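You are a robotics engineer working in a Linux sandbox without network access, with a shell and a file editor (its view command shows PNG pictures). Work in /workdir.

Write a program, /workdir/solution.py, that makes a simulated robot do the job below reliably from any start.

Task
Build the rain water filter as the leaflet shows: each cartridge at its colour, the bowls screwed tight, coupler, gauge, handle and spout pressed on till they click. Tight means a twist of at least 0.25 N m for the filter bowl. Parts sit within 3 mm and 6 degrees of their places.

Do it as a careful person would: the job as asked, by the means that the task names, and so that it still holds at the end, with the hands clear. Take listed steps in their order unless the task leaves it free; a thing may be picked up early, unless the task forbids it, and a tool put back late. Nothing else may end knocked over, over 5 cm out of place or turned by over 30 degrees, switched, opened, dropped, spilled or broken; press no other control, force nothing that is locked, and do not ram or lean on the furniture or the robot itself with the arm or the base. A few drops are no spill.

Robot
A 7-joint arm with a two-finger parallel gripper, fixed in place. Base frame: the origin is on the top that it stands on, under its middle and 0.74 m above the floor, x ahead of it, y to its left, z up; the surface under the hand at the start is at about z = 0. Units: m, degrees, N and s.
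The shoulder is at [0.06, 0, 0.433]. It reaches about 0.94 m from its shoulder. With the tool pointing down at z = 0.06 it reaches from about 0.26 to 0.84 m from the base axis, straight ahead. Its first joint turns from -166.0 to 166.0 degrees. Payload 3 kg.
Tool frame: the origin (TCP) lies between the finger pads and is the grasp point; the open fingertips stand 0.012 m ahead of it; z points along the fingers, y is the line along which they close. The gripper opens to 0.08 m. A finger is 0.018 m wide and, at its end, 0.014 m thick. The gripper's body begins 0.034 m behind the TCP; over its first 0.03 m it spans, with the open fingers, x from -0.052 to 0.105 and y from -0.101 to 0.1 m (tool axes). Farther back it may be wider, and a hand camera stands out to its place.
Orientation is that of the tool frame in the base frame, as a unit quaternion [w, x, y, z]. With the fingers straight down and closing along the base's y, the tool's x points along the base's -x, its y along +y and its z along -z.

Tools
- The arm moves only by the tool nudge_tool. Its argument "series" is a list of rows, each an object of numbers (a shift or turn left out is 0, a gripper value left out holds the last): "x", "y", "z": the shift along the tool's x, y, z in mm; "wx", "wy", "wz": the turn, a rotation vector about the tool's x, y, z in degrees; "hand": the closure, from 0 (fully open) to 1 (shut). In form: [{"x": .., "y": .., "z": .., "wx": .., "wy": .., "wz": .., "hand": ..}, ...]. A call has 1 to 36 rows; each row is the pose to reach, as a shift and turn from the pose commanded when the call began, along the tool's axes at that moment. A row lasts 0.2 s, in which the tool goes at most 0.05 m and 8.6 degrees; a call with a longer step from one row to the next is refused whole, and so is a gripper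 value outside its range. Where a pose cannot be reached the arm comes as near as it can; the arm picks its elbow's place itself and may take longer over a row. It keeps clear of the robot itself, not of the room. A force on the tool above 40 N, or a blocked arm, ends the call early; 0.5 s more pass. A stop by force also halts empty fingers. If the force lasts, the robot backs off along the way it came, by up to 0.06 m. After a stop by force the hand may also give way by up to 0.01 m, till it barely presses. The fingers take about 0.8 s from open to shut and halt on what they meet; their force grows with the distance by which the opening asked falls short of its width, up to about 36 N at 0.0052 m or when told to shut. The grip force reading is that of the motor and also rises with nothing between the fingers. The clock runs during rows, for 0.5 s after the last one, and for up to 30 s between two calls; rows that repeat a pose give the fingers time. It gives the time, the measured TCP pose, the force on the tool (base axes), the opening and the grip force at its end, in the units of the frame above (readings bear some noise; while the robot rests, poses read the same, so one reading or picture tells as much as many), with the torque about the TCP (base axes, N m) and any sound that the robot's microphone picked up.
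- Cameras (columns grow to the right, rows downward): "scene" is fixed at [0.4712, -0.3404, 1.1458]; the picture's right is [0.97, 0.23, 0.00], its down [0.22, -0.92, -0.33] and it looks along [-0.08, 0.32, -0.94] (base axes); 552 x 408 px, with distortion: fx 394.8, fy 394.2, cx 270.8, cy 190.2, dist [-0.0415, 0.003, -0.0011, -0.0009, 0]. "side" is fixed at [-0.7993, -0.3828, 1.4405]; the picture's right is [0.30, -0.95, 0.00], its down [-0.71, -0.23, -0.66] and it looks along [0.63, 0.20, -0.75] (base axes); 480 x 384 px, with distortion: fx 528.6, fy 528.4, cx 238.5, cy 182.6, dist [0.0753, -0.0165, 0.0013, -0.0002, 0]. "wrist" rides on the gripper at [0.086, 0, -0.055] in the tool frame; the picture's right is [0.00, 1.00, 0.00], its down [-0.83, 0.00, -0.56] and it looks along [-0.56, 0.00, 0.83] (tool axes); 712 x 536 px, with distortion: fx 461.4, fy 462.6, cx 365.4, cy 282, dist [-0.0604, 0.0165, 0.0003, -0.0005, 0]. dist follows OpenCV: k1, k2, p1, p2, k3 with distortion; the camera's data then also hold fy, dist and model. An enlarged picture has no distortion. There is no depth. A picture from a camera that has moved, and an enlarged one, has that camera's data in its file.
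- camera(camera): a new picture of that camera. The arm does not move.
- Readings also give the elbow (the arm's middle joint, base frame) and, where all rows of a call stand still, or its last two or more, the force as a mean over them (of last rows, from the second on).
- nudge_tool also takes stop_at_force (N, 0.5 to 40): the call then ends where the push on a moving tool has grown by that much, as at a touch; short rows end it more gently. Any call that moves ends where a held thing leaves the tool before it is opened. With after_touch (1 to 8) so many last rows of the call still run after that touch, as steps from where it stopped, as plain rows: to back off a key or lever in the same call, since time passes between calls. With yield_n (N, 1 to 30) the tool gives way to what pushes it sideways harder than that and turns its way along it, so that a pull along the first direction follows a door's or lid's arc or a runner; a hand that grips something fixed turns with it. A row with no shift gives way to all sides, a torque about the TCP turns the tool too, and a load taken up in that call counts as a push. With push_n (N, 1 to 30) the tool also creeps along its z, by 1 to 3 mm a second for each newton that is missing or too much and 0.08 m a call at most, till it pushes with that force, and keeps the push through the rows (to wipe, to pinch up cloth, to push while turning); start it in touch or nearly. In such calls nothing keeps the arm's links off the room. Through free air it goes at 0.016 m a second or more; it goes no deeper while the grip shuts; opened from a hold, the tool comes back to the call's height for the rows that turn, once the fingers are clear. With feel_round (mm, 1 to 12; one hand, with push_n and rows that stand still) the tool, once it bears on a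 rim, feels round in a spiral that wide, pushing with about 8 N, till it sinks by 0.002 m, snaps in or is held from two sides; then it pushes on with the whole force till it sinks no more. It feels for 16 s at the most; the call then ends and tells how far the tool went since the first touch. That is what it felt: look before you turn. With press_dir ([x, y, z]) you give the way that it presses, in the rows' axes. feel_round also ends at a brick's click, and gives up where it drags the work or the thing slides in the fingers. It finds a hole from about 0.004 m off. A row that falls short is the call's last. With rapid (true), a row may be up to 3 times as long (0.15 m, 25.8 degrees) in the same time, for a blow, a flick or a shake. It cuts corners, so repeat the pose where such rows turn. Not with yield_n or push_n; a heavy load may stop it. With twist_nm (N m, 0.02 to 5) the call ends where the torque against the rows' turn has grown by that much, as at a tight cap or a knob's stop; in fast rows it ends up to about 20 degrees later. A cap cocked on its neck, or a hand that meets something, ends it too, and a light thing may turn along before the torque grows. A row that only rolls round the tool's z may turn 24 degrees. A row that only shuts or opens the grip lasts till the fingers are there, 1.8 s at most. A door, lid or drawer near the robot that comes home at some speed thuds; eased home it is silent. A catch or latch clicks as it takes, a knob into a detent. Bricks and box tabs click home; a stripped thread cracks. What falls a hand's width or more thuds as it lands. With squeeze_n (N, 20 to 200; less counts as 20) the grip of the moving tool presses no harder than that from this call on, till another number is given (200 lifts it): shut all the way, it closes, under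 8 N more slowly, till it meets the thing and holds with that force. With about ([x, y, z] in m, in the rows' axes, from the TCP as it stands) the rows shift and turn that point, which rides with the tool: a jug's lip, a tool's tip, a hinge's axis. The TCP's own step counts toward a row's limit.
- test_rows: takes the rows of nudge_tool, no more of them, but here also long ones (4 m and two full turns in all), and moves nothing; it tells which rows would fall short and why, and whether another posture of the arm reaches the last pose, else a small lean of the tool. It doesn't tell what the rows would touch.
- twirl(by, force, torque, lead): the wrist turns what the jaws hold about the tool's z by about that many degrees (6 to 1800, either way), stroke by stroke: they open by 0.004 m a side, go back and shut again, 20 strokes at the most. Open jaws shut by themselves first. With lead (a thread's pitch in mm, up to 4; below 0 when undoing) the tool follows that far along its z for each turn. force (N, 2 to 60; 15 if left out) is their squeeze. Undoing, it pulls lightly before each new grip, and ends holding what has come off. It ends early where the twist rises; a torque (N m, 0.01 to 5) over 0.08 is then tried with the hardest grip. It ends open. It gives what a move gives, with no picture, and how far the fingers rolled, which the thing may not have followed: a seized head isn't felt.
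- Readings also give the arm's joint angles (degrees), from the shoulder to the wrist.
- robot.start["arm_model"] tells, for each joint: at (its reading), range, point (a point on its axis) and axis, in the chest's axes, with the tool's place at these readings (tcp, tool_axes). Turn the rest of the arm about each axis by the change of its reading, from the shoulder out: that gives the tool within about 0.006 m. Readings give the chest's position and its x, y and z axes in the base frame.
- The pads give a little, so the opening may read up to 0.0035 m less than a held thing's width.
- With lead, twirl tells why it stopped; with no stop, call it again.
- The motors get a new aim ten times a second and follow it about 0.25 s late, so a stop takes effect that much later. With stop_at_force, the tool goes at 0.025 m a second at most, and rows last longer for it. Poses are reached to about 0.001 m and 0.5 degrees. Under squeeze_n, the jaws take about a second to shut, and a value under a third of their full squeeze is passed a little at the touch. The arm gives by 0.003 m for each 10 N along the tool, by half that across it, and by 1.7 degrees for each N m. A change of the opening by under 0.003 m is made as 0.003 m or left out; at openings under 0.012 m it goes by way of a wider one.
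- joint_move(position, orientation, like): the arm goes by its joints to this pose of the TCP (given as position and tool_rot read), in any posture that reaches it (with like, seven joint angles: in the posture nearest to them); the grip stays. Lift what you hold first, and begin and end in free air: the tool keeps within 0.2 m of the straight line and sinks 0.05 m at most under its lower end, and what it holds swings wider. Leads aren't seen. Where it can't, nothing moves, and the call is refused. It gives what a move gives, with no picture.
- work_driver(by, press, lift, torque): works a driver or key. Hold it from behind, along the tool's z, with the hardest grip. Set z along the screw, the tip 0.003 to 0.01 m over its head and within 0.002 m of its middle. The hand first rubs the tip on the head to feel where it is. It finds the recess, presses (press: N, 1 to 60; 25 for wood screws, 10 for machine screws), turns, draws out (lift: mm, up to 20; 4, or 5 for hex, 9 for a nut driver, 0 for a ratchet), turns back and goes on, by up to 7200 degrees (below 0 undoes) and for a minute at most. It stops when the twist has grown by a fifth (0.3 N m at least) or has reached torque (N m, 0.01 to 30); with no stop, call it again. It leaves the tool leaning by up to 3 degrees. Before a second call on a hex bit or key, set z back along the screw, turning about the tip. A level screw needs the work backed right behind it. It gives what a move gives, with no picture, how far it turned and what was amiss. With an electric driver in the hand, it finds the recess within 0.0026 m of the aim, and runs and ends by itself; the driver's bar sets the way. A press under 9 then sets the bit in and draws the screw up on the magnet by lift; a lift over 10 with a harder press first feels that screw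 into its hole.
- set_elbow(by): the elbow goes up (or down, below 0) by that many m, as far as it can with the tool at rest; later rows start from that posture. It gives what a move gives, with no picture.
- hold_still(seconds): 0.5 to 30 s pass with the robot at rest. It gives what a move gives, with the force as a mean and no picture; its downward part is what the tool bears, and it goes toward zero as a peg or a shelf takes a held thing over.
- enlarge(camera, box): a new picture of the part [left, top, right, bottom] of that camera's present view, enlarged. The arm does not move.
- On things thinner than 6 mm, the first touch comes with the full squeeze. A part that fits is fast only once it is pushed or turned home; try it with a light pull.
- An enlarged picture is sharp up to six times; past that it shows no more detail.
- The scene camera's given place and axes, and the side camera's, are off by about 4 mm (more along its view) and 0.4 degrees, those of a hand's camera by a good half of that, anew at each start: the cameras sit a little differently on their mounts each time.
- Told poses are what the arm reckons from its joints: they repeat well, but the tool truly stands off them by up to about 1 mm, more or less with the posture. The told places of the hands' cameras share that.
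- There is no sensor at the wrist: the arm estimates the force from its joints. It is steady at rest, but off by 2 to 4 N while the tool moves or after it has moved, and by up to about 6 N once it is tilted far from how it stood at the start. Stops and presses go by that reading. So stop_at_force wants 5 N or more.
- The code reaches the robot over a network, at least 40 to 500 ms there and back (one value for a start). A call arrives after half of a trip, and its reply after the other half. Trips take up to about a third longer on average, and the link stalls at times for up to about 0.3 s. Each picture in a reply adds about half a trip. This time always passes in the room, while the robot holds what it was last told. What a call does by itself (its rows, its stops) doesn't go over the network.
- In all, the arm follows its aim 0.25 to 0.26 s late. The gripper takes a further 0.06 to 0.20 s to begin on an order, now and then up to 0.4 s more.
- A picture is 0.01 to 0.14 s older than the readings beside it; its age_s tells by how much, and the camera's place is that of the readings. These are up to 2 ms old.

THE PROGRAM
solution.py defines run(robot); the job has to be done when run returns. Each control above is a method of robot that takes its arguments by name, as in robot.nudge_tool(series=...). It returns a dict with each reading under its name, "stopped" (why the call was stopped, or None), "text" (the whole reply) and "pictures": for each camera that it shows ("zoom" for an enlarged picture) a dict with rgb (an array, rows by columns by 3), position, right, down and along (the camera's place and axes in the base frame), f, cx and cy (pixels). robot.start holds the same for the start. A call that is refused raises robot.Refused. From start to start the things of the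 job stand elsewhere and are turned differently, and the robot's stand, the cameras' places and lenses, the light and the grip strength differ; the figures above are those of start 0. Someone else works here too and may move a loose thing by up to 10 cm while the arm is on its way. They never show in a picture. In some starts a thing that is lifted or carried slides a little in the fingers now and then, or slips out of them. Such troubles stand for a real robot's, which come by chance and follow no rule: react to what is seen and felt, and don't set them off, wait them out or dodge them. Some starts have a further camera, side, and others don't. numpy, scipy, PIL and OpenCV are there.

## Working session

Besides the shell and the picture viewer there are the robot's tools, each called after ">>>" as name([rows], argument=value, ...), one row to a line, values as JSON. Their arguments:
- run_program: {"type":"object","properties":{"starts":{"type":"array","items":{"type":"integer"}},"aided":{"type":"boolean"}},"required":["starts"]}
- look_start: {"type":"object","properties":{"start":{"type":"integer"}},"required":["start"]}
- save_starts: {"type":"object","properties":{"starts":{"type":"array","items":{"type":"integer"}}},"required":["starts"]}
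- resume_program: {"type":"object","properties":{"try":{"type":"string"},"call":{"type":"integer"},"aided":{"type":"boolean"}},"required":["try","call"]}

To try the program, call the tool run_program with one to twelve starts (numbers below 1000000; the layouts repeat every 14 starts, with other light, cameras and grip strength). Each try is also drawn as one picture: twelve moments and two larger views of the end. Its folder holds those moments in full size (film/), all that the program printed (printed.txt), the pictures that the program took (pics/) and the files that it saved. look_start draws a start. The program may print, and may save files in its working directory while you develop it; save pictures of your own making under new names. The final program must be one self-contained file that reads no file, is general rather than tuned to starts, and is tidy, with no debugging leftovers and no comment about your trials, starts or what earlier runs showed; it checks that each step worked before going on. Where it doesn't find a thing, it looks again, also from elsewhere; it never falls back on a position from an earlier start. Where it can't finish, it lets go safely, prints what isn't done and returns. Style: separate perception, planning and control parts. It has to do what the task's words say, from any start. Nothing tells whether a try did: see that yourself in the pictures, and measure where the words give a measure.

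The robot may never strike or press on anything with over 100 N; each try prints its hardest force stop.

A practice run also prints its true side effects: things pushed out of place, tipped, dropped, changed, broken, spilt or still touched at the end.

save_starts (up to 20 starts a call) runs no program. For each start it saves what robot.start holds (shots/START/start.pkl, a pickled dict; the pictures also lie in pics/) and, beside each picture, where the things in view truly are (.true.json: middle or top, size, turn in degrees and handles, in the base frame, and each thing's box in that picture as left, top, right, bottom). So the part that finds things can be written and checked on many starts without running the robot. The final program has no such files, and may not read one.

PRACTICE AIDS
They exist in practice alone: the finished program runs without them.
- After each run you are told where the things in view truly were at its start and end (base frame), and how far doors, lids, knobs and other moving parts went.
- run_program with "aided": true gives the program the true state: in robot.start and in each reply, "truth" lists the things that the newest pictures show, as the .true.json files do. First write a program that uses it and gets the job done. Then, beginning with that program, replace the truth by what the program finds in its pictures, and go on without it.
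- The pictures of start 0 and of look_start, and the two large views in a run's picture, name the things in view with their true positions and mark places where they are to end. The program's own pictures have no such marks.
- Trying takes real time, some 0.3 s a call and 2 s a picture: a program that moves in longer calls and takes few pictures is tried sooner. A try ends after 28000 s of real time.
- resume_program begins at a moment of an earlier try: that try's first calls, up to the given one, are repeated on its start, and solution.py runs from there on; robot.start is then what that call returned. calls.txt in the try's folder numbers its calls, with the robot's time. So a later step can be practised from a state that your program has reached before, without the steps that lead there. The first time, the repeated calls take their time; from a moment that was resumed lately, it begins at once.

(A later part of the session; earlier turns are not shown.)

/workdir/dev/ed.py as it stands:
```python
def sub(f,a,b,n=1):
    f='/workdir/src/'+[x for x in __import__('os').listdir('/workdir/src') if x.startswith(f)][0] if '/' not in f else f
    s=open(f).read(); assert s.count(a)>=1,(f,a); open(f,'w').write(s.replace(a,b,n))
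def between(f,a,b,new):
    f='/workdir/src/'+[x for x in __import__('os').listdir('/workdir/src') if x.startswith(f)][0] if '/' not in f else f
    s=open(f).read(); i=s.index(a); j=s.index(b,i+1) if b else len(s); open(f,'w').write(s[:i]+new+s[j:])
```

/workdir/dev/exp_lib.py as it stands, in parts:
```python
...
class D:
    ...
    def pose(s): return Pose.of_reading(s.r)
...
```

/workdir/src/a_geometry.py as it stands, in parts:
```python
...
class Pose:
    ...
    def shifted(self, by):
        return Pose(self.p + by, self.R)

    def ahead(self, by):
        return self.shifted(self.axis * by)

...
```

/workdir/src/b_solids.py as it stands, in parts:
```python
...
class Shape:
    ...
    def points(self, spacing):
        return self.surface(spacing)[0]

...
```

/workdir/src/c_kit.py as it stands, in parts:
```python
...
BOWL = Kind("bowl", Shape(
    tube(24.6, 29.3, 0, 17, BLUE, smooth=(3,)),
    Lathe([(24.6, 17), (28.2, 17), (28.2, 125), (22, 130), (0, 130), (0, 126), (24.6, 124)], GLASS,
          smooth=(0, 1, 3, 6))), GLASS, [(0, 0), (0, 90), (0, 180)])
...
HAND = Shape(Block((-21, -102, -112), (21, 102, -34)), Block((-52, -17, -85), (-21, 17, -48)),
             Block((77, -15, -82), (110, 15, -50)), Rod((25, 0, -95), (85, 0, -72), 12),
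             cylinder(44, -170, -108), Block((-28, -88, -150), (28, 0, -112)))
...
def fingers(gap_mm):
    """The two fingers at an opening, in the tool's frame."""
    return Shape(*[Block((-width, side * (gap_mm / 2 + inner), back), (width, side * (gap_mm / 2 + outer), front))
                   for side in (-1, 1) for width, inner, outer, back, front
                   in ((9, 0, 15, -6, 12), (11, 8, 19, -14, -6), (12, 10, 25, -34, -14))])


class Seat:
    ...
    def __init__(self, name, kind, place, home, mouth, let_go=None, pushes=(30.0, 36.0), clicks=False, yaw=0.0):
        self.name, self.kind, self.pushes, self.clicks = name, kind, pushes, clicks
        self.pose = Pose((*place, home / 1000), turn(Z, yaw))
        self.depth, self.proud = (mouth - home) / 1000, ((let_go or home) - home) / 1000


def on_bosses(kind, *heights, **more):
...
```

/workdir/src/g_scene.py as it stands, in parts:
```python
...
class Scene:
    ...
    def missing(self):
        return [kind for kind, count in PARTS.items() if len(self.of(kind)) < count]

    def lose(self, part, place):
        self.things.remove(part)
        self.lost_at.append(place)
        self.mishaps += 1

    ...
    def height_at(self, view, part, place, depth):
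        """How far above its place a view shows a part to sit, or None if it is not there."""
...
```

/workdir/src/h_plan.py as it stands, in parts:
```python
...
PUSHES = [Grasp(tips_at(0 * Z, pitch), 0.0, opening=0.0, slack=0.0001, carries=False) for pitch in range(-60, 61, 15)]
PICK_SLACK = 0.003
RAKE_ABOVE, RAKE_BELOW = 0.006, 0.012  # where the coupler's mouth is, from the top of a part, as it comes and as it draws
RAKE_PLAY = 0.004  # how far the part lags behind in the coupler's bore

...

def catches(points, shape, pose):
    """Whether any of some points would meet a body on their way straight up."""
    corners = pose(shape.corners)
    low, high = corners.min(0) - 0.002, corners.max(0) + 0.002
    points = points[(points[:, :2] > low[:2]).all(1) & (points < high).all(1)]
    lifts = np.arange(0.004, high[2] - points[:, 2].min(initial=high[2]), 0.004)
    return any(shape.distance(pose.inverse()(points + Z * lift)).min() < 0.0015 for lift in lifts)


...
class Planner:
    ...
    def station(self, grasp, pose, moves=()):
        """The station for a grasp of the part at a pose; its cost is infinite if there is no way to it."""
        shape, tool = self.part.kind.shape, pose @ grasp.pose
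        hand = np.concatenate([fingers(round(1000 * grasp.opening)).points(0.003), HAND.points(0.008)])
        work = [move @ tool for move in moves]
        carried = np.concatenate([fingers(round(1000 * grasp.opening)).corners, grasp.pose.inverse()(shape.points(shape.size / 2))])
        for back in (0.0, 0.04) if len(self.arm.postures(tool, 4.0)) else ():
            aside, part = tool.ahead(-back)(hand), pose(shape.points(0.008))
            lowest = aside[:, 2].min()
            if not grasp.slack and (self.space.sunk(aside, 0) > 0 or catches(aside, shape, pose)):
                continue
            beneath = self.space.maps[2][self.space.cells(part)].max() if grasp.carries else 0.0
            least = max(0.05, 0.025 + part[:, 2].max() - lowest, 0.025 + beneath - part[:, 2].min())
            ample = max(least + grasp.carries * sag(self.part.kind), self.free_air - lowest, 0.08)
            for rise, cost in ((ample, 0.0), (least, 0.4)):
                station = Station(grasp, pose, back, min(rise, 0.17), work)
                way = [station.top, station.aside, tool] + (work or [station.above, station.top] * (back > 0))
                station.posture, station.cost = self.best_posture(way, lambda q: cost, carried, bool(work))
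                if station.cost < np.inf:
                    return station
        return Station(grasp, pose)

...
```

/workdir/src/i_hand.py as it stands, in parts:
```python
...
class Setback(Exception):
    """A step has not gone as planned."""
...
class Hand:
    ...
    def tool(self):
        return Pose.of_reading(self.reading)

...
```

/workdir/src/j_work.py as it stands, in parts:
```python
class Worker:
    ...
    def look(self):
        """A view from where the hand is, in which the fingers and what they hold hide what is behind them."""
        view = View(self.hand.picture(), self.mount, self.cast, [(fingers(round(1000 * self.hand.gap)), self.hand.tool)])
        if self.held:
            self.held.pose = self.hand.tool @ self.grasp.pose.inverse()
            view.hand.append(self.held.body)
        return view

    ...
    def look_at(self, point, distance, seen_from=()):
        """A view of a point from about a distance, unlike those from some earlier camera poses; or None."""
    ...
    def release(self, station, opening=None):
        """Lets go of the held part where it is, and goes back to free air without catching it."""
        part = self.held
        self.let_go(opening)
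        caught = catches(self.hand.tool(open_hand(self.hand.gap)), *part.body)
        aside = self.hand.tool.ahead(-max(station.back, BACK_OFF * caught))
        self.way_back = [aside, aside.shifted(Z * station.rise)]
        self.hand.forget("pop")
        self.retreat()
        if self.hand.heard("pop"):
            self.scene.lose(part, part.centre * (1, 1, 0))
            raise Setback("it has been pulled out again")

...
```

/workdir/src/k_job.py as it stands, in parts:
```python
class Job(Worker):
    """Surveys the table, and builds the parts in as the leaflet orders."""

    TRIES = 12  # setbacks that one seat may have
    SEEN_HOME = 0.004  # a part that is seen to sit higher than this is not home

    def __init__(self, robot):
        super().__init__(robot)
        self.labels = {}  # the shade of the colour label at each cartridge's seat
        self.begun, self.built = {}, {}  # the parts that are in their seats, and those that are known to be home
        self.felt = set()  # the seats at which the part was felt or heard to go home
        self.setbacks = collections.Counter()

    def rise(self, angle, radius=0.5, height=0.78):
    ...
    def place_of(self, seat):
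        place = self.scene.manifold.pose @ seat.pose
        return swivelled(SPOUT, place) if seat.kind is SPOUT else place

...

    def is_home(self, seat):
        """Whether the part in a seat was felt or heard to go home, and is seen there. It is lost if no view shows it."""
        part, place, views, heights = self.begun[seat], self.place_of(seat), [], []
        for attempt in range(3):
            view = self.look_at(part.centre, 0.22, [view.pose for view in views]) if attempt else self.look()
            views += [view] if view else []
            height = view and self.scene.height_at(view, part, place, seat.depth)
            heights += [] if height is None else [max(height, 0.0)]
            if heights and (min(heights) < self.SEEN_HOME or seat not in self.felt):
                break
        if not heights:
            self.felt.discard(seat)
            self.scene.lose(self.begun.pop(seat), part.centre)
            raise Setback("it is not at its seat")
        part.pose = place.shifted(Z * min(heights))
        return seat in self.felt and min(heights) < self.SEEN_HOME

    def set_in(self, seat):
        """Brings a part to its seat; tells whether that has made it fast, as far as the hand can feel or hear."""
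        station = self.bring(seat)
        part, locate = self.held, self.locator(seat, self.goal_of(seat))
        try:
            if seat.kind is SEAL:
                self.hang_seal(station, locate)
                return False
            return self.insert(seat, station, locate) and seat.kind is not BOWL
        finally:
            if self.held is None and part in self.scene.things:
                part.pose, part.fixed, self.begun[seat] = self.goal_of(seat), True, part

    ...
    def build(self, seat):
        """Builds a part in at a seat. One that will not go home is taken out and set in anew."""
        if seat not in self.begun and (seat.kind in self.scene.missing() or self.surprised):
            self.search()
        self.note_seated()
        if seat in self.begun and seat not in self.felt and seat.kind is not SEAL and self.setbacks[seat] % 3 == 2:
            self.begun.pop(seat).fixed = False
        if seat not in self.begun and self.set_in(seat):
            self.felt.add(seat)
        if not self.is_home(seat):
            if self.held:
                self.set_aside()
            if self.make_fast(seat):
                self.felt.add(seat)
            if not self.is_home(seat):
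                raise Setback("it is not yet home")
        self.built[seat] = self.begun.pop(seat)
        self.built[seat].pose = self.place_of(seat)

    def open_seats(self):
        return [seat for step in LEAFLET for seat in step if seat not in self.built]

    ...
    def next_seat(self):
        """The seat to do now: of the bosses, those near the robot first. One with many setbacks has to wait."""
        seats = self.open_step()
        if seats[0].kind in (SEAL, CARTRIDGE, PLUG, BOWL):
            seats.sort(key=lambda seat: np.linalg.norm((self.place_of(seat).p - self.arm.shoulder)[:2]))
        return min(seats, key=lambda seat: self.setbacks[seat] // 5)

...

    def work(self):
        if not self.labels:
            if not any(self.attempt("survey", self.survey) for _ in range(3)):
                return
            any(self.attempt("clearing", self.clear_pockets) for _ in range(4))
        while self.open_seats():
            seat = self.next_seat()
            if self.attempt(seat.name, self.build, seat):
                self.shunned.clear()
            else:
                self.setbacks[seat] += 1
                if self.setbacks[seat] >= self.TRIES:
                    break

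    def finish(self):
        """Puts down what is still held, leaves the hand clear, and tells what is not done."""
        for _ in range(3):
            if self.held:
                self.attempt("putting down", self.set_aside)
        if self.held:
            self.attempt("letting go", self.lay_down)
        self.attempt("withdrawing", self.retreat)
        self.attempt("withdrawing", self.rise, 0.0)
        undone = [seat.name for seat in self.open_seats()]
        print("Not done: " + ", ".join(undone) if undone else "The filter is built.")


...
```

```bash
cd /workdir && python - <<'E'
exec(open('dev/ed.py').read())
sub('j','''        self.hand.forget("pop")
''','')
sub('j','''        caught = catches(self.hand.tool(open_hand(self.hand.gap)), *part.body)
''','''        caught = not self.grasp.slack and catches(self.hand.tool(open_hand(self.hand.gap)), *part.body)
''')
sub('h','''        hand = np.concatenate([fingers(round(1000 * grasp.opening)).points(0.003), HAND.points(0.008)])
''','')
sub('h','''for back in (0.0, 0.04) if''','''for back in (0.0, BACK_OFF) if''')
sub('h','''tool.ahead(-back)(hand), pose(''','''tool.ahead(-back)(open_hand(grasp.opening)), pose(''')
sub('h','''PICK_SLACK = 0.003
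''','''PICK_SLACK = 0.003
BACK_OFF = 0.04  # how far the hand draws back from a part that it would catch on its way up
''')
sub('h','''def catches(points''','''def open_hand(gap):
    return np.concatenate([fingers(round(1000 * gap)).points(0.003), HAND.points(0.008)])


def catches(points''')
sub('g','''        self.things.remove(part)
        self.lost_at.append(place)''','''        self.things = [thing for thing in self.things if thing is not part]
        self.lost_at.append(place)''')
sub('k','''    SEEN_HOME = 0.004  # a part that is seen to sit higher than this is not home
''','')
between('k','    def is_home(self','    def set_in(','''    def is_home(self, seat):
        """Whether the part in a seat was felt or heard to go home, and is seen there. It is lost if no view shows it."""
        part, place, views, heights = self.begun[seat], self.place_of(seat), [], []
        for attempt in range(3):
            elsewhere = attempt or seat.clicks
            view = self.look_at(part.centre, 0.24, [view.pose for view in views]) if elsewhere else self.look()
            views += [view] if view else []
            height = view and self.scene.height_at(view, part, place, seat.depth)
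            heights += [] if height is None else [max(height, 0.0)]
            if heights and (min(heights) < seat.seen_within or seat not in self.felt):
                break
        if not heights:
            self.scene.lose(part, part.centre)
            raise Setback("it is not at its seat")
        part.pose = place.shifted(Z * min(heights))
        return seat in self.felt and min(heights) < seat.seen_within

''')
sub('c','''        self.depth, self.proud = (mouth - home) / 1000, ((let_go or home) - home) / 1000
''','''        self.depth, self.proud = (mouth - home) / 1000, ((let_go or home) - home) / 1000
        self.seen_within = 0.004 if clicks or kind is BOWL else 0.0025  # a part that seems to sit higher is not home
''')
sub('k','''        if seat not in self.begun and (seat.kind in self.scene.missing() or self.surprised):
''','''        if self.begun.get(seat) not in self.scene.things:
            self.begun.pop(seat, None)
            self.felt.discard(seat)
        if seat not in self.begun and (seat.kind in self.scene.missing() or self.surprised):
''')
between('k','    def work(self):','    def finish(','''    def build_all(self):
        """Builds till no seat is open or one has had too many setbacks; tells whether all are done."""
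        while self.open_seats():
            seat = self.next_seat()
            if self.attempt(seat.name, self.build, seat):
                self.shunned.clear()
            else:
                self.setbacks[seat] += 1
                if self.setbacks[seat] >= self.TRIES:
                    return False
        return True

    def work(self):
        """Surveys and builds. In the end the fittings, which later steps may have knocked, are checked once more."""
        if not self.labels:
            if not any(self.attempt("survey", self.survey) for _ in range(3)):
                return
            any(self.attempt("clearing", self.clear_pockets) for _ in range(4))
        if self.build_all():
            self.begun = {seat: self.built.pop(seat) for seat in list(self.built) if seat.clicks}
            self.build_all()

''')
E
cat dev/build.py; cat dev/tail.py 2>/dev/null | head -120
```

```text
"""build.py final | dev [until=NAME] [resume=runs/X/state_N.pkl] [extra=file]"""
import pickle,sys,glob,base64,re
o=dict(a.split('=',1) for a in sys.argv[2:]); s=''.join(open(f).read().rstrip('\n')+'\n\n\n' for f in sorted(glob.glob('/workdir/src/*.py'))).rstrip('\n')+'\n'
if sys.argv[1]=='dev':
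    r=(int(re.search(r'state_(\d+)',o['resume']).group(1)),base64.b64encode(open(o['resume'],'rb').read()).decode(),base64.b64encode(pickle.dumps({k:v for k,v in pickle.load(open('/workdir/shots/5/start.pkl','rb')).items() if k in('arm_model','chest position')})).decode()) if 'resume' in o else None
    s+=open('/workdir/dev/tail.py').read()+'UNTIL=%r\nRESUME=%r\n'%(o.get('until'),r)+(open(o['extra']).read() if 'extra' in o else '')
open('/workdir/solution.py','w').write(s); compile(s,'s','exec')


# ---- development only ----
import pickle, io, time, traceback, base64, sys
np.set_printoptions(suppress=True, linewidth=200, precision=4)
_NAMED = {k.name: k for k in list(globals().values()) if isinstance(k, Kind)}
_NAMED.update({"seat " + s.name: s for step in LEAFLET for s in step})
_NAMED.update({k: v for k, v in list(globals().items()) if isinstance(v, type) and v.__module__ == Pose.__module__})
_IDS = {id(v): k for k, v in _NAMED.items()}
class _P(pickle.Pickler):
    def persistent_id(s, o): return _IDS.get(id(o))
class _U(pickle.Unpickler):
    def persistent_load(s, k): return _NAMED[k]
def _dumps(o):
    f = io.BytesIO(); _P(f).dump(o); return f.getvalue()
def _loads(b): return _U(io.BytesIO(b)).load()
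class Spy:
    def __init__(s, robot, first=0): s.robot = robot; s.Refused = robot.Refused; s.n = first; s.start = robot.start; s.f = open('calls.pkl', 'wb'); s.t0 = time.time()
    def __getattr__(s, name):
        def f(**kw):
            s.n += 1
            try: r = getattr(s.robot, name)(**kw)
            except s.Refused as e:
                pickle.dump((s.n, name, kw, {'refused': str(e)}), s.f); _log('refused', name, str(e)[:80]); raise
            q = dict(r)
            if name == 'enlarge':
                z = dict(r['pictures']['zoom']); z['rgb'] = cv2.imencode('.png', z['rgb'])[1].tobytes(); q['pictures'] = {'zoom': z}
            pickle.dump((s.n, name, kw, q), s.f); s.f.flush()
            if r.get('stopped') or r.get('heard'): _log(name, 'STOP', str(r.get('stopped'))[:70], r.get('heard'), 'F', r.get('ft_force'), 'p', r.get('position'))
            return r
        return f
_S = {}
def _log(*a):
    if 'spy' in _S: print('%4d %4.0f' % (_S['spy'].n, time.time() - _S['spy'].t0), *a, file=_S['log'], flush=True)
_print = print
def print(*a, **k):
    if 'file' not in k: _log('>>', *a)
    _print(*a, **k)
def _trace(owner, name, show):
    inner = owner[name] if isinstance(owner, dict) else getattr(owner, name)
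    def f(*a, **k):
        r = inner(*a, **k)
        try: _log(name, show(r, *a, **k))
        except Exception as e: _log(name, 'show failed', e)
        return r
    owner.__setitem__(name, f) if isinstance(owner, dict) else setattr(owner, name, f)
def _d(a, b):
    d = a.inverse() @ b; return '%s %s' % ((d.p * 1000).round(1), rotation_vector(d.R).round(1))
def _st(s): return s and 'cost %.1f tilt %.0f w %.0f pitch %.0f p %s q %s' % (s.cost, angle_between(s.tool.axis, -Z), s.grasp.width * 1000, s.grasp.pitch, (s.tool.p * 1000).round(), s.posture.round())
_trace(globals(), 'fit_held', lambda r, v, p, t: '%s %.2f d %s %s' % (p.kind.name, r.support, ((r.pose.p - p.pose.p) @ t.R * 1000).round(1), (rotation_vector(r.pose.R @ p.pose.R.T) @ t.R).round(1)))
_trace(Scene, 'correction', lambda r, s, v, t, p, h=None: '%s %s %s' % (t.kind.name, ((r(p) - p) * 1000).round(2), rotation_vector(r.R).round(2)))
_trace(Scene, 'find_again', lambda r, s, v, p, th: '%s %s' % (p.kind.name, r and '%s d %s tilt %.0f' % ((r.p * 1000).round(1), ((r.p - p.pose.p) * 1000).round(1), angle_between(r.axis, Z))))
_trace(Scene, 'calibrate', lambda r, s, *a: _d(Pose(), r) + ' manifold %s %.2f' % (s.manifold.pose.p, bearing(s.manifold.pose.R[:, 0])))
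_trace(Scene, 'find_parts', lambda r, s, v: 'missing %s' % [k.name for k in s.missing()])
_trace(Scene, 'height_at', lambda r, s, v, p, *a: '%s %s' % (p.kind.name, r and round(r * 1000, 1)))
_trace(Scene, 'study', lambda r, s, v, t: '%s %s doubt %s shade %.2f' % (t.kind.name, (t.centre * 1000).round(), t.doubtful, t.shade))
_trace(Hand, 'twist', lambda r, s, st, ax, a, *b, **k: '%.0f %s Tz %.2f F %s off %s' % (a, r, s.reading['torque'][2], s.force, ((s.tool.p - ax)[:2] * 1000).round(1)))
_trace(Worker, 'enter', lambda r, s, st: _st(st))
_trace(Hand, 'shut', lambda r, s, *a: 'gap %.1f force %s' % (s.gap * 1000, s.reading['grip_force']))
_trace(Hand, 'press', lambda r, s, free, limit, floor, *a: 'limit %s load %s over floor %.1f' % (limit, (s.force - free).round(1), (s.tool.p[2] - floor) * 1000))
_look = Worker.look
def _look2(s):
    v = _look(s); pickle.dump((s.hand.robot.n, _dumps(_state(s))), _S['looks']); _S['looks'].flush(); return v
Worker.look = _look2
def _state(job): return {k: v for k, v in job.__dict__.items() if k != 'hand'}
_attempt = Job.attempt
def _attempt2(s, name, *a):
    import resource; _log('=====', name, '[%d MB]' % (resource.getrusage(0).ru_maxrss // 1024)); open('state_%04d.pkl' % s.hand.robot.n, 'wb').write(_dumps(_state(s)))
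    if UNTIL and name.startswith(UNTIL): s.finish = lambda: None; raise SystemExit
    return _attempt(s, name, *a)
Job.attempt = _attempt2
_init = Job.__init__
def _init2(s, robot):
    if RESUME: robot.start = dict(_loads(base64.b64decode(RESUME[2])), **robot.start)
    _init(s, robot)
    if RESUME: s.__dict__.update(_loads(base64.b64decode(RESUME[1]))); s.hand.call('hold_still', seconds=0.5)
Job.__init__ = _init2
_run = run
def run(robot):
    _S.update(spy=Spy(robot, RESUME[0] if RESUME else 0), log=open('log.txt', 'w'), looks=open('looks.pkl', 'wb'))
    try: _run(_S['spy'])
    except SystemExit: pass
    except Exception: print(traceback.format_exc()[-900:])
    _log('end')
```

```bash
cd /workdir && python - <<'E'
exec(open('dev/ed.py').read())
sub('k','''            view = self.look_at(part.centre, 0.24, [view.pose for view in views]) if elsewhere else self.look()
            views += [view] if view else []
            height = view and self.scene.height_at(view, part, place, seat.depth)
''','''            views.append(elsewhere and self.look_at(part.centre, 0.24, [view.pose for view in views]) or self.look())
            height = self.scene.height_at(views[-1], part, place, seat.depth)
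''')
E
(timeout 560 python dev/t4.py 0 1 2 3 4 5 6 > /tmp/a.txt 2>&1 & timeout 560 python dev/t4.py 7 8 9 10 11 12 > /tmp/b.txt 2>&1; wait); cat /tmp/a.txt /tmp/b.txt
```

```text
0  rake(172,25)w155.3(60)>[83. 87.][3s] sea:0.1+0.4(0) sea:0.1+0.6(15) sea:1.5+0.9(30) car:0.0 car:0.4(15>15) car:1.4(30>30) plu:2.1 plu:0.7(15>15) plu:1.4(30>30) bow:0.2+1.5(0)/150 bow:3.0(0>90)+2.1(0)/150 bow:4.2(33>60)+4.3(0)/105 str:1.0(15>15) cou:1.5(30>30) gau:4.4(15>15){3}{3}:0.5{3} spo:4.3(60>60)[31s]{3} han:3.6(45>45) 78s
1  sea:0.2+0.4(0) sea:0.1+0.5(0) sea:1.7+0.9(30) car:0.0 car:0.3 car:0.9(30>30) plu:0.5 plu:0.7(15>15) plu:1.2(30>30) bow:0.3+1.3(0)/150 bow:0.0{3}:3.2(45>45)+1.5(0)/150 bow:2.3(30>60)+3.8(0)/105 str:1.3(15>15) cou:1.3(30>30){3} gau:4.3(45>45){4}{None}:0.5{3} spo:6.1(60>60) han:3.6(45>45) 38s
2  rake(141,-165)w292.1(45)>[98.  8.][4s] sea:1.8+0.8(30) sea:2.7{3}{3}+2.0(0) sea:2.8+2.5(15) car:0.7(30>30) car:1.6(45>45) car:2.3(45>45){4} plu:1.3(30>30){4} plu:3.0(45>45) plu:2.8(45>45) bow:2.4(15>75)+3.7(30)/105 bow:2.8(30>60)+7.3(15)/45 bow:2.4(15>75)+7.7(15)/45 str:0.7{3} cou:1.3(30>30){3}{3} gau:3.7(15>15){4}{3} spo:3.8(45>45){3}{5} han:3.4(45>45){4} 64s
3  sea:1.5+0.8(30) sea:2.3+1.9(0) sea:3.7{3}{4}+2.5(15) car:1.1(30>30){3}{3} car:1.9(45>45) car:2.7(45>45){3} plu:3.2(30>30){3} plu:2.1(45>45) plu:2.6(45>45) bow:1.0(30>30)+3.9(0)/105 bow:3.4(30>60)+7.1(15)/45 bow:2.5(15>75)+7.6(15)/45 str:1.5(30>30){3} cou:1.2(15>15){3}{3} gau:3.9(15>15){5}{4} spo:4.0(45>45){3} han:3.6(45>45){3} 67s
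4  move(239,68)4.4 rake(181,27)w155.0(60)>[73. 87.][3s] sea:0.2+0.5(0) sea:0.1+0.7(15) sea:1.6+0.9(30) car:0.1 car:0.5(15>15){3} car:1.1(30>30) plu:2.2 plu:1.2(15>15) plu:1.3(30>30) bow:0.3+1.5(0)/150 bow:3.1(45>45)+2.1(0)/150 bow:4.5(15>90){3}+4.3(0)/105 str:0.8 cou:1.3(15>15) gau:4.2{3}{3} spo:3.9(60>60) han:3.5(45>45) 46s
5  sea:0.1+0.5(0) sea:0.2+0.6(15) sea:1.7+1.2(30) car:0.2 car:0.4(15>15) car:1.2(30>30) plu:2.6 plu:0.9(15>15) plu:2.3(30>30) bow:2.3(15>75)+1.5(0)/150 bow:0.7(15>15)+2.2(0)/150 bow:3.7(15>90){5}+4.2(0)/105 str:1.7(15>15){3} cou:1.5(30>30){3} gau:1.7{3}:0.5{3} spo:4.1(60>60){3} han:3.6(45>45) 40s
6  rake(181,-69)w293.9(30)>[  50. -108.][3s] rake(190,40){3}w293.7(30)>[65. 71.][2s] sea:0.1{3}+0.5(0) sea:0.1+0.7(15) sea:1.5+0.9(30) car:0.1 car:0.5(15>15){4} car:0.9(30>30) plu:2.2 plu:5.2 plu:2.5(30>30) bow:2.2(30>60)+1.5(0)/150 bow:3.0(30>60)+2.1(0)/150 bow:1.0(15>15):2.4(15>75)+4.2(0)/105 str:2.5(35>30){3} cou:1.2(30>30) gau:1.8{5}{3}:1.0{3} spo:4.0(60>60) han:3.6(45>45) 41s
7  sea:1.6+0.8(30) sea:2.7{3}{3}+1.9(15) sea:3.7{4}{4}+2.2(45) car:0.8(30>30){3} car:1.7(45>45) car:2.2(60>60) plu:4.0(30>30){3}{3} plu:2.2(45>45) plu:2.6(45>45) bow:1.1(30>30)+3.7(30)/105 bow:3.3(0>90){3}+7.2(15)/45 bow:2.3(30>60)+7.7(15)/45 str:4.5(60>60) cou:1.2(15>15) gau:3.7(15>15){4}{4} spo:3.5(45>45)[31s]{4}{3} han:3.6(45>45){4} 101s
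8  rake(187,6)w154.7(60)>[ 57. 123.][3s] sea:0.1+0.4(0) sea:0.1+0.7(15) sea:1.5+0.9(30) car:0.0 car:0.5(15>15) car:1.0(30>30){3} plu:2.5 plu:2.4(15>15) plu:1.8(30>30) bow:2.3(15>75)+1.5(0)/150 bow:2.6(45>45)+2.1(0)/150 bow:3.4(15>90)+4.3(0)/105 str:0.6 cou:1.5(30>30){3} gau:1.8{3}{3}:0.6 spo:4.0(60>60) han:3.7(45>45) 42s
9  sea:2.0+0.8(30) sea:2.2{3}{3}+1.9(15) sea:4.2{3}{3}+2.4(15) car:1.0(30>30){3} car:2.0(45>45) car:2.2(60>60){3} plu:4.7(14>30){3} plu:2.8(45>45) plu:2.5(45>45) bow:2.1(15>75)+3.9(30)/105 bow:2.8(45>45)+7.3(15)/45 bow:2.4(30>60)+7.7(15)/45 str:1.7(15>15){5} cou:1.1(15>15){4}{4} gau:3.5(15>15){5}{4} spo:3.6(45>45){4}{3} han:3.9(45>45){4} 59s
10  sea:0.3+0.5(0) sea:0.1+0.4(0) sea:0.1+0.5(0) car:0.0 car:0.1 car:0.4{3} plu:0.6 plu:3.0(11>30) plu:0.3 bow:2.7(30>60)+1.3(0)/150 bow:1.2:2.9(45>45)+1.4(0)/150 bow:2.1(45>45)+1.5(0)/150 str:2.1(15>15) cou:1.3(30>30) gau:2.6(45>45):0.5{3} spo:2.8(30>30) han:3.2(45>45) 24s
11  sea:0.3+0.4(0) sea:0.1+0.5(0) sea:0.2+0.6(15) car:0.0 car:0.1 car:0.5(15>15) plu:1.8 plu:4.6(30>30){3}{3} plu:1.1(26>15){3} bow:2.5(15>75)+1.3(0)/150 bow:3.4(33>15):2.2(45>45){3}+1.6(0)/105 bow:6.5(30>90){3}+2.0(0)/150 str:1.4(15>15){4} cou:1.4(30>30) gau:3.7{5}{3} spo:3.5(30>30){3}{4} han:3.6(45>45) 31s
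12  rake(168,-72)w155.6(60)>[ 91. -96.][5s] sea:0.1+0.4(0) sea:0.1+0.7(15) sea:1.5+0.9(30) car:0.1 car:0.5(15>15) car:0.9(30>30) plu:2.2 plu:2.0(30>30) plu:4.8(30>30) bow:2.2(15>75)+1.3(0)/105 bow:2.5(45>45)+2.1(0)/150 bow:4.7(33>75){3}+4.3(0)/105 str:0.8 cou:1.5(30>30){3} gau:3.2(15>15){4}{4}:1.0{3} spo:4.0(60>60){3}{3} han:3.6(45>45) 47s
```

```bash
cd /workdir && python dev/build.py final && python dev/lint.py; awk 'length>120{print FILENAME": "FNR": "length}' src/*.py | wc -l; cat src/a_geometry.py
```

```text
once: ['BOSS_TOP', 'SPIGOT_TOP', '__call__', '__matmul__']
2917 lines; >120: 50 >130: 7 max 137
[]
50
"""Builds the rain water filter of the leaflet with a 7-joint arm and its hand camera.

The file has five parts: geometry, the kit's shapes, perception, planning and control.
Lengths are metres and angles degrees unless a name says otherwise.
"""
import collections
import contextlib
import copy
import functools
import itertools
import math

import cv2
import numpy as np
from scipy import ndimage
from scipy.sparse import coo_matrix
from scipy.sparse.csgraph import dijkstra
from scipy.spatial.transform import Rotation

# ======================================================================================
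# Geometry: poses and the arm's kinematics
# ======================================================================================

X, Y, Z = np.eye(3)


def unit(v):
    v = np.asarray(v, float)
    return v / np.maximum(np.linalg.norm(v, axis=-1, keepdims=True), 1e-12)


def wrap(angle):
    return (angle + 180.0) % 360.0 - 180.0


def heading(angle):
    return np.array([math.cos(math.radians(angle)), math.sin(math.radians(angle)), 0.0])


def bearing(v):
    return math.degrees(math.atan2(v[1], v[0]))


def angle_between(a, b):
    return math.degrees(math.acos(np.clip(unit(a) @ unit(b), -1.0, 1.0)))


def turn(axis, angle):
    return Rotation.from_rotvec(unit(axis) * angle, degrees=True).as_matrix()


def turn_onto(a, b):
    """The least rotation that takes direction a to direction b."""
    axis = np.cross(a, b)
    if np.linalg.norm(axis) < 1e-9:
        return np.eye(3) if np.dot(a, b) > 0 else turn(axes_about(a)[:, 0], 180.0)
    return turn(axis, angle_between(a, b))


def axes_about(z, x=None):
    """A rotation with the given z axis, and its x axis as near to x as it can be."""
    z = unit(z)
    if x is None:
        x = X if abs(z[0]) < 0.9 else Y
    x = unit(x - z * (z @ x))
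    return np.column_stack([x, np.cross(z, x), z])


def rotation_vector(matrix):
    return Rotation.from_matrix(matrix).as_rotvec(degrees=True)


class Pose:
    """A rigid transform: position p and rotation R."""

    def __init__(self, p=(0.0, 0.0, 0.0), R=None):
        self.p = np.array(p, float)
        self.R = np.eye(3) if R is None else np.array(R, float)

    def __matmul__(self, other):
        return Pose(self.p + self.R @ other.p, self.R @ other.R)

    def __call__(self, points):
        return np.asarray(points, float) @ self.R.T + self.p

    @property
    def axis(self):
        return self.R[:, 2]

    def inverse(self):
        return Pose(-self.R.T @ self.p, self.R.T)

    def shifted(self, by):
        return Pose(self.p + by, self.R)

    def ahead(self, by):
        return self.shifted(self.axis * by)

    def turned(self, rotation, about):
        return Pose(about + rotation @ (self.p - about), rotation @ self.R)

    def towards(self, other, share):
        vector = rotation_vector(self.R.T @ other.R) * share
        return Pose(self.p + (other.p - self.p) * share,
                    self.R @ Rotation.from_rotvec(vector, degrees=True).as_matrix())

    def line_to(self, other, length, angle):
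        """Evenly spaced poses on the straight way to another, this one left out."""
        distance, turned = self.gap_to(other)
        count = int(max(distance / length, turned / angle)) + 1
        return [self.towards(other, (step + 1) / count) for step in range(count)]

    def gap_to(self, other):
        """Distance and angle to another pose."""
        return (float(np.linalg.norm(other.p - self.p)),
                float(np.linalg.norm(rotation_vector(self.R.T @ other.R))))

    def quaternion(self):
        x, y, z, w = Rotation.from_matrix(self.R).as_quat()
        return [float(w), float(x), float(y), float(z)]

    @staticmethod
    def of_reading(reading):
        w, x, y, z = reading["tool_rot"]
        return Pose(reading["position"], Rotation.from_quat([x, y, z, w]).as_matrix())


class Arm:
    """Forward and inverse kinematics, in the joint angles that the readings give."""

    LINKS = [(0.0, 0.0, 0), (0.0, 0.0, -90), (0.0, 0.316, 90), (0.0825, 0.0, 90),
             (-0.0825, 0.384, -90), (0.0, 0.0, 90), (0.088, 0.0, 90)]
    SIGN = np.array([1, 1, 1, -1, 1, -1, 1])
    ZERO = np.array([0, 0, 0, 0, 0, 180, 0])
    FLANGE = Pose((0.0, 0.0, 0.207), np.diag([-1.0, -1.0, 1.0]))

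    def __init__(self, start):
        model = start["arm_model"]
        self.shoulder = np.round(np.add(start["chest position"], model["point"][0]), 3)
        self.low, self.high = np.array(model["range"], float).T

    def _link_turn(self, index, radians):
        twist = math.radians(self.LINKS[index][2])
        ct, st = round(math.cos(twist)), round(math.sin(twist))
        c, s = np.cos(radians), np.sin(radians)
        rows = [c, -s, 0 * c, s * ct, c * ct, 0 * c - st, s * st, c * st, 0 * c + ct]
        return np.stack(rows, -1).reshape(np.shape(radians) + (3, 3))

    def frames(self, q):
        """Origins (n, 8, 3) and rotations (n, 8, 3, 3) of the seven links and the tool."""
        angles = np.radians(np.atleast_2d(q) * self.SIGN + self.ZERO)
        p = np.tile(self.shoulder, (len(angles), 1))
        R = np.tile(np.eye(3), (len(angles), 1, 1))
        origins, rotations = [], []
        for index, (across, along, _) in enumerate(self.LINKS):
            p = p + R[:, :, 0] * across
            R = R @ self._link_turn(index, angles[:, index])
            p = p + R[:, :, 2] * along
            origins.append(p)
            rotations.append(R)
        origins.append(p + R @ self.FLANGE.p)
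        rotations.append(R @ self.FLANGE.R)
        return np.stack(origins, 1), np.stack(rotations, 1)

    def tool(self, q):
        origins, rotations = self.frames(q)
        return Pose(origins[0, -1], rotations[0, -1])

    def margin(self, q):
        """Degrees to the nearest joint limit."""
        return np.minimum(q - self.low, self.high - q).min(axis=-1)

    def postures(self, pose, step=2.0):
        """All postures (n, 7) that reach a tool pose, for a sweep of the last joint."""
        flange = pose @ self.FLANGE.inverse()
        q7 = np.tile(np.radians(np.arange(self.low[6], self.high[6], step)), 4)
        branch6 = np.repeat([1.0, -1.0, 1.0, -1.0], len(q7) // 4)
        branch2 = np.repeat([1.0, 1.0, -1.0, -1.0], len(q7) // 4)
        R6 = flange.R @ np.swapaxes(self._link_turn(6, q7), 1, 2)
        back = self.shoulder - (flange.p - R6[:, :, 0] * self.LINKS[6][0])
        upper, fore, offset = self.LINKS[2][1], self.LINKS[4][1], self.LINKS[3][0]
        a, b = math.hypot(upper, offset), math.hypot(fore, offset)
        with np.errstate(invalid="ignore"):
            bend = np.arccos(((back ** 2).sum(1) - a * a - b * b) / (2 * a * b))
            q4 = -bend - math.atan2(offset, upper) - math.atan2(offset, fore)
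            side = offset - offset * np.cos(q4) - upper * np.sin(q4)
            down = offset * np.sin(q4) - upper * np.cos(q4) - fore
            back6 = np.einsum("nij,ni->nj", R6, back)
            q6 = (np.arctan2(back6[:, 0], back6[:, 1])
                  + branch6 * np.arccos(down / np.hypot(back6[:, 0], back6[:, 1])))
        R5 = R6 @ np.swapaxes(self._link_turn(5, q6), 1, 2)
        back5 = np.einsum("nij,ni->nj", R5, back)
        q5 = np.arctan2(-back5[:, 1] / side, back5[:, 0] / side)
        R3 = R5 @ np.swapaxes(self._link_turn(3, q4) @ self._link_turn(4, q5), 1, 2)
        q2 = branch2 * np.arccos(np.clip(R3[:, 2, 2], -1, 1))
        q1 = np.arctan2(branch2 * R3[:, 1, 2], branch2 * R3[:, 0, 2])
        q3 = np.arctan2(branch2 * R3[:, 2, 1], -branch2 * R3[:, 2, 0])
        q = (np.degrees(np.column_stack([q1, q2, q3, q4, q5, q6, q7])) - self.ZERO) * self.SIGN
        q[:, :6] = wrap(q[:, :6])
        q = q[np.isfinite(q).all(1)]
        return q[self.margin(q) > 0]

    def jacobians(self, origins, rotations, lever=1.0):
        """How each joint (n, 7) shifts and turns the tool, the turn counted at the end of a lever."""
        axes = rotations[:, :7, :, 2] * self.SIGN[:, None]
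        return np.dstack([np.cross(axes, origins[:, -1:] - origins[:, :7]), lever * axes])

    def numbness(self, q):
        """How many newtons at the tool a newton metre in the joints can pass for."""
        return np.linalg.norm(np.linalg.pinv(self.jacobians(*self.frames(q)))[:, :3], axis=2).max(1)

    def follow(self, q, pose):
        """The postures that the least joint motion brings from q (n, 7) to a pose near by, and which get there."""
        for _ in range(8):
            origins, rotations = self.frames(q)
            p, R = origins[:, -1], rotations[:, -1]
            twist = np.cross(R, pose.R[None], axis=1).sum(2) / 2
            error = np.hstack([pose.p - p, 0.3 * twist])
            there = np.linalg.norm(error, axis=1) < 5e-4
            if there.all():
                break
            jacobian = self.jacobians(origins, rotations, 0.3)
            normal = jacobian.transpose(0, 2, 1) @ jacobian + 1e-5 * np.eye(6)
            change = (jacobian @ np.linalg.solve(normal, error[..., None]))[..., 0]
            q = q + np.degrees(change) / np.maximum(np.abs(change).max(1, keepdims=True) / 0.2, 1.0)
        return q, there
```

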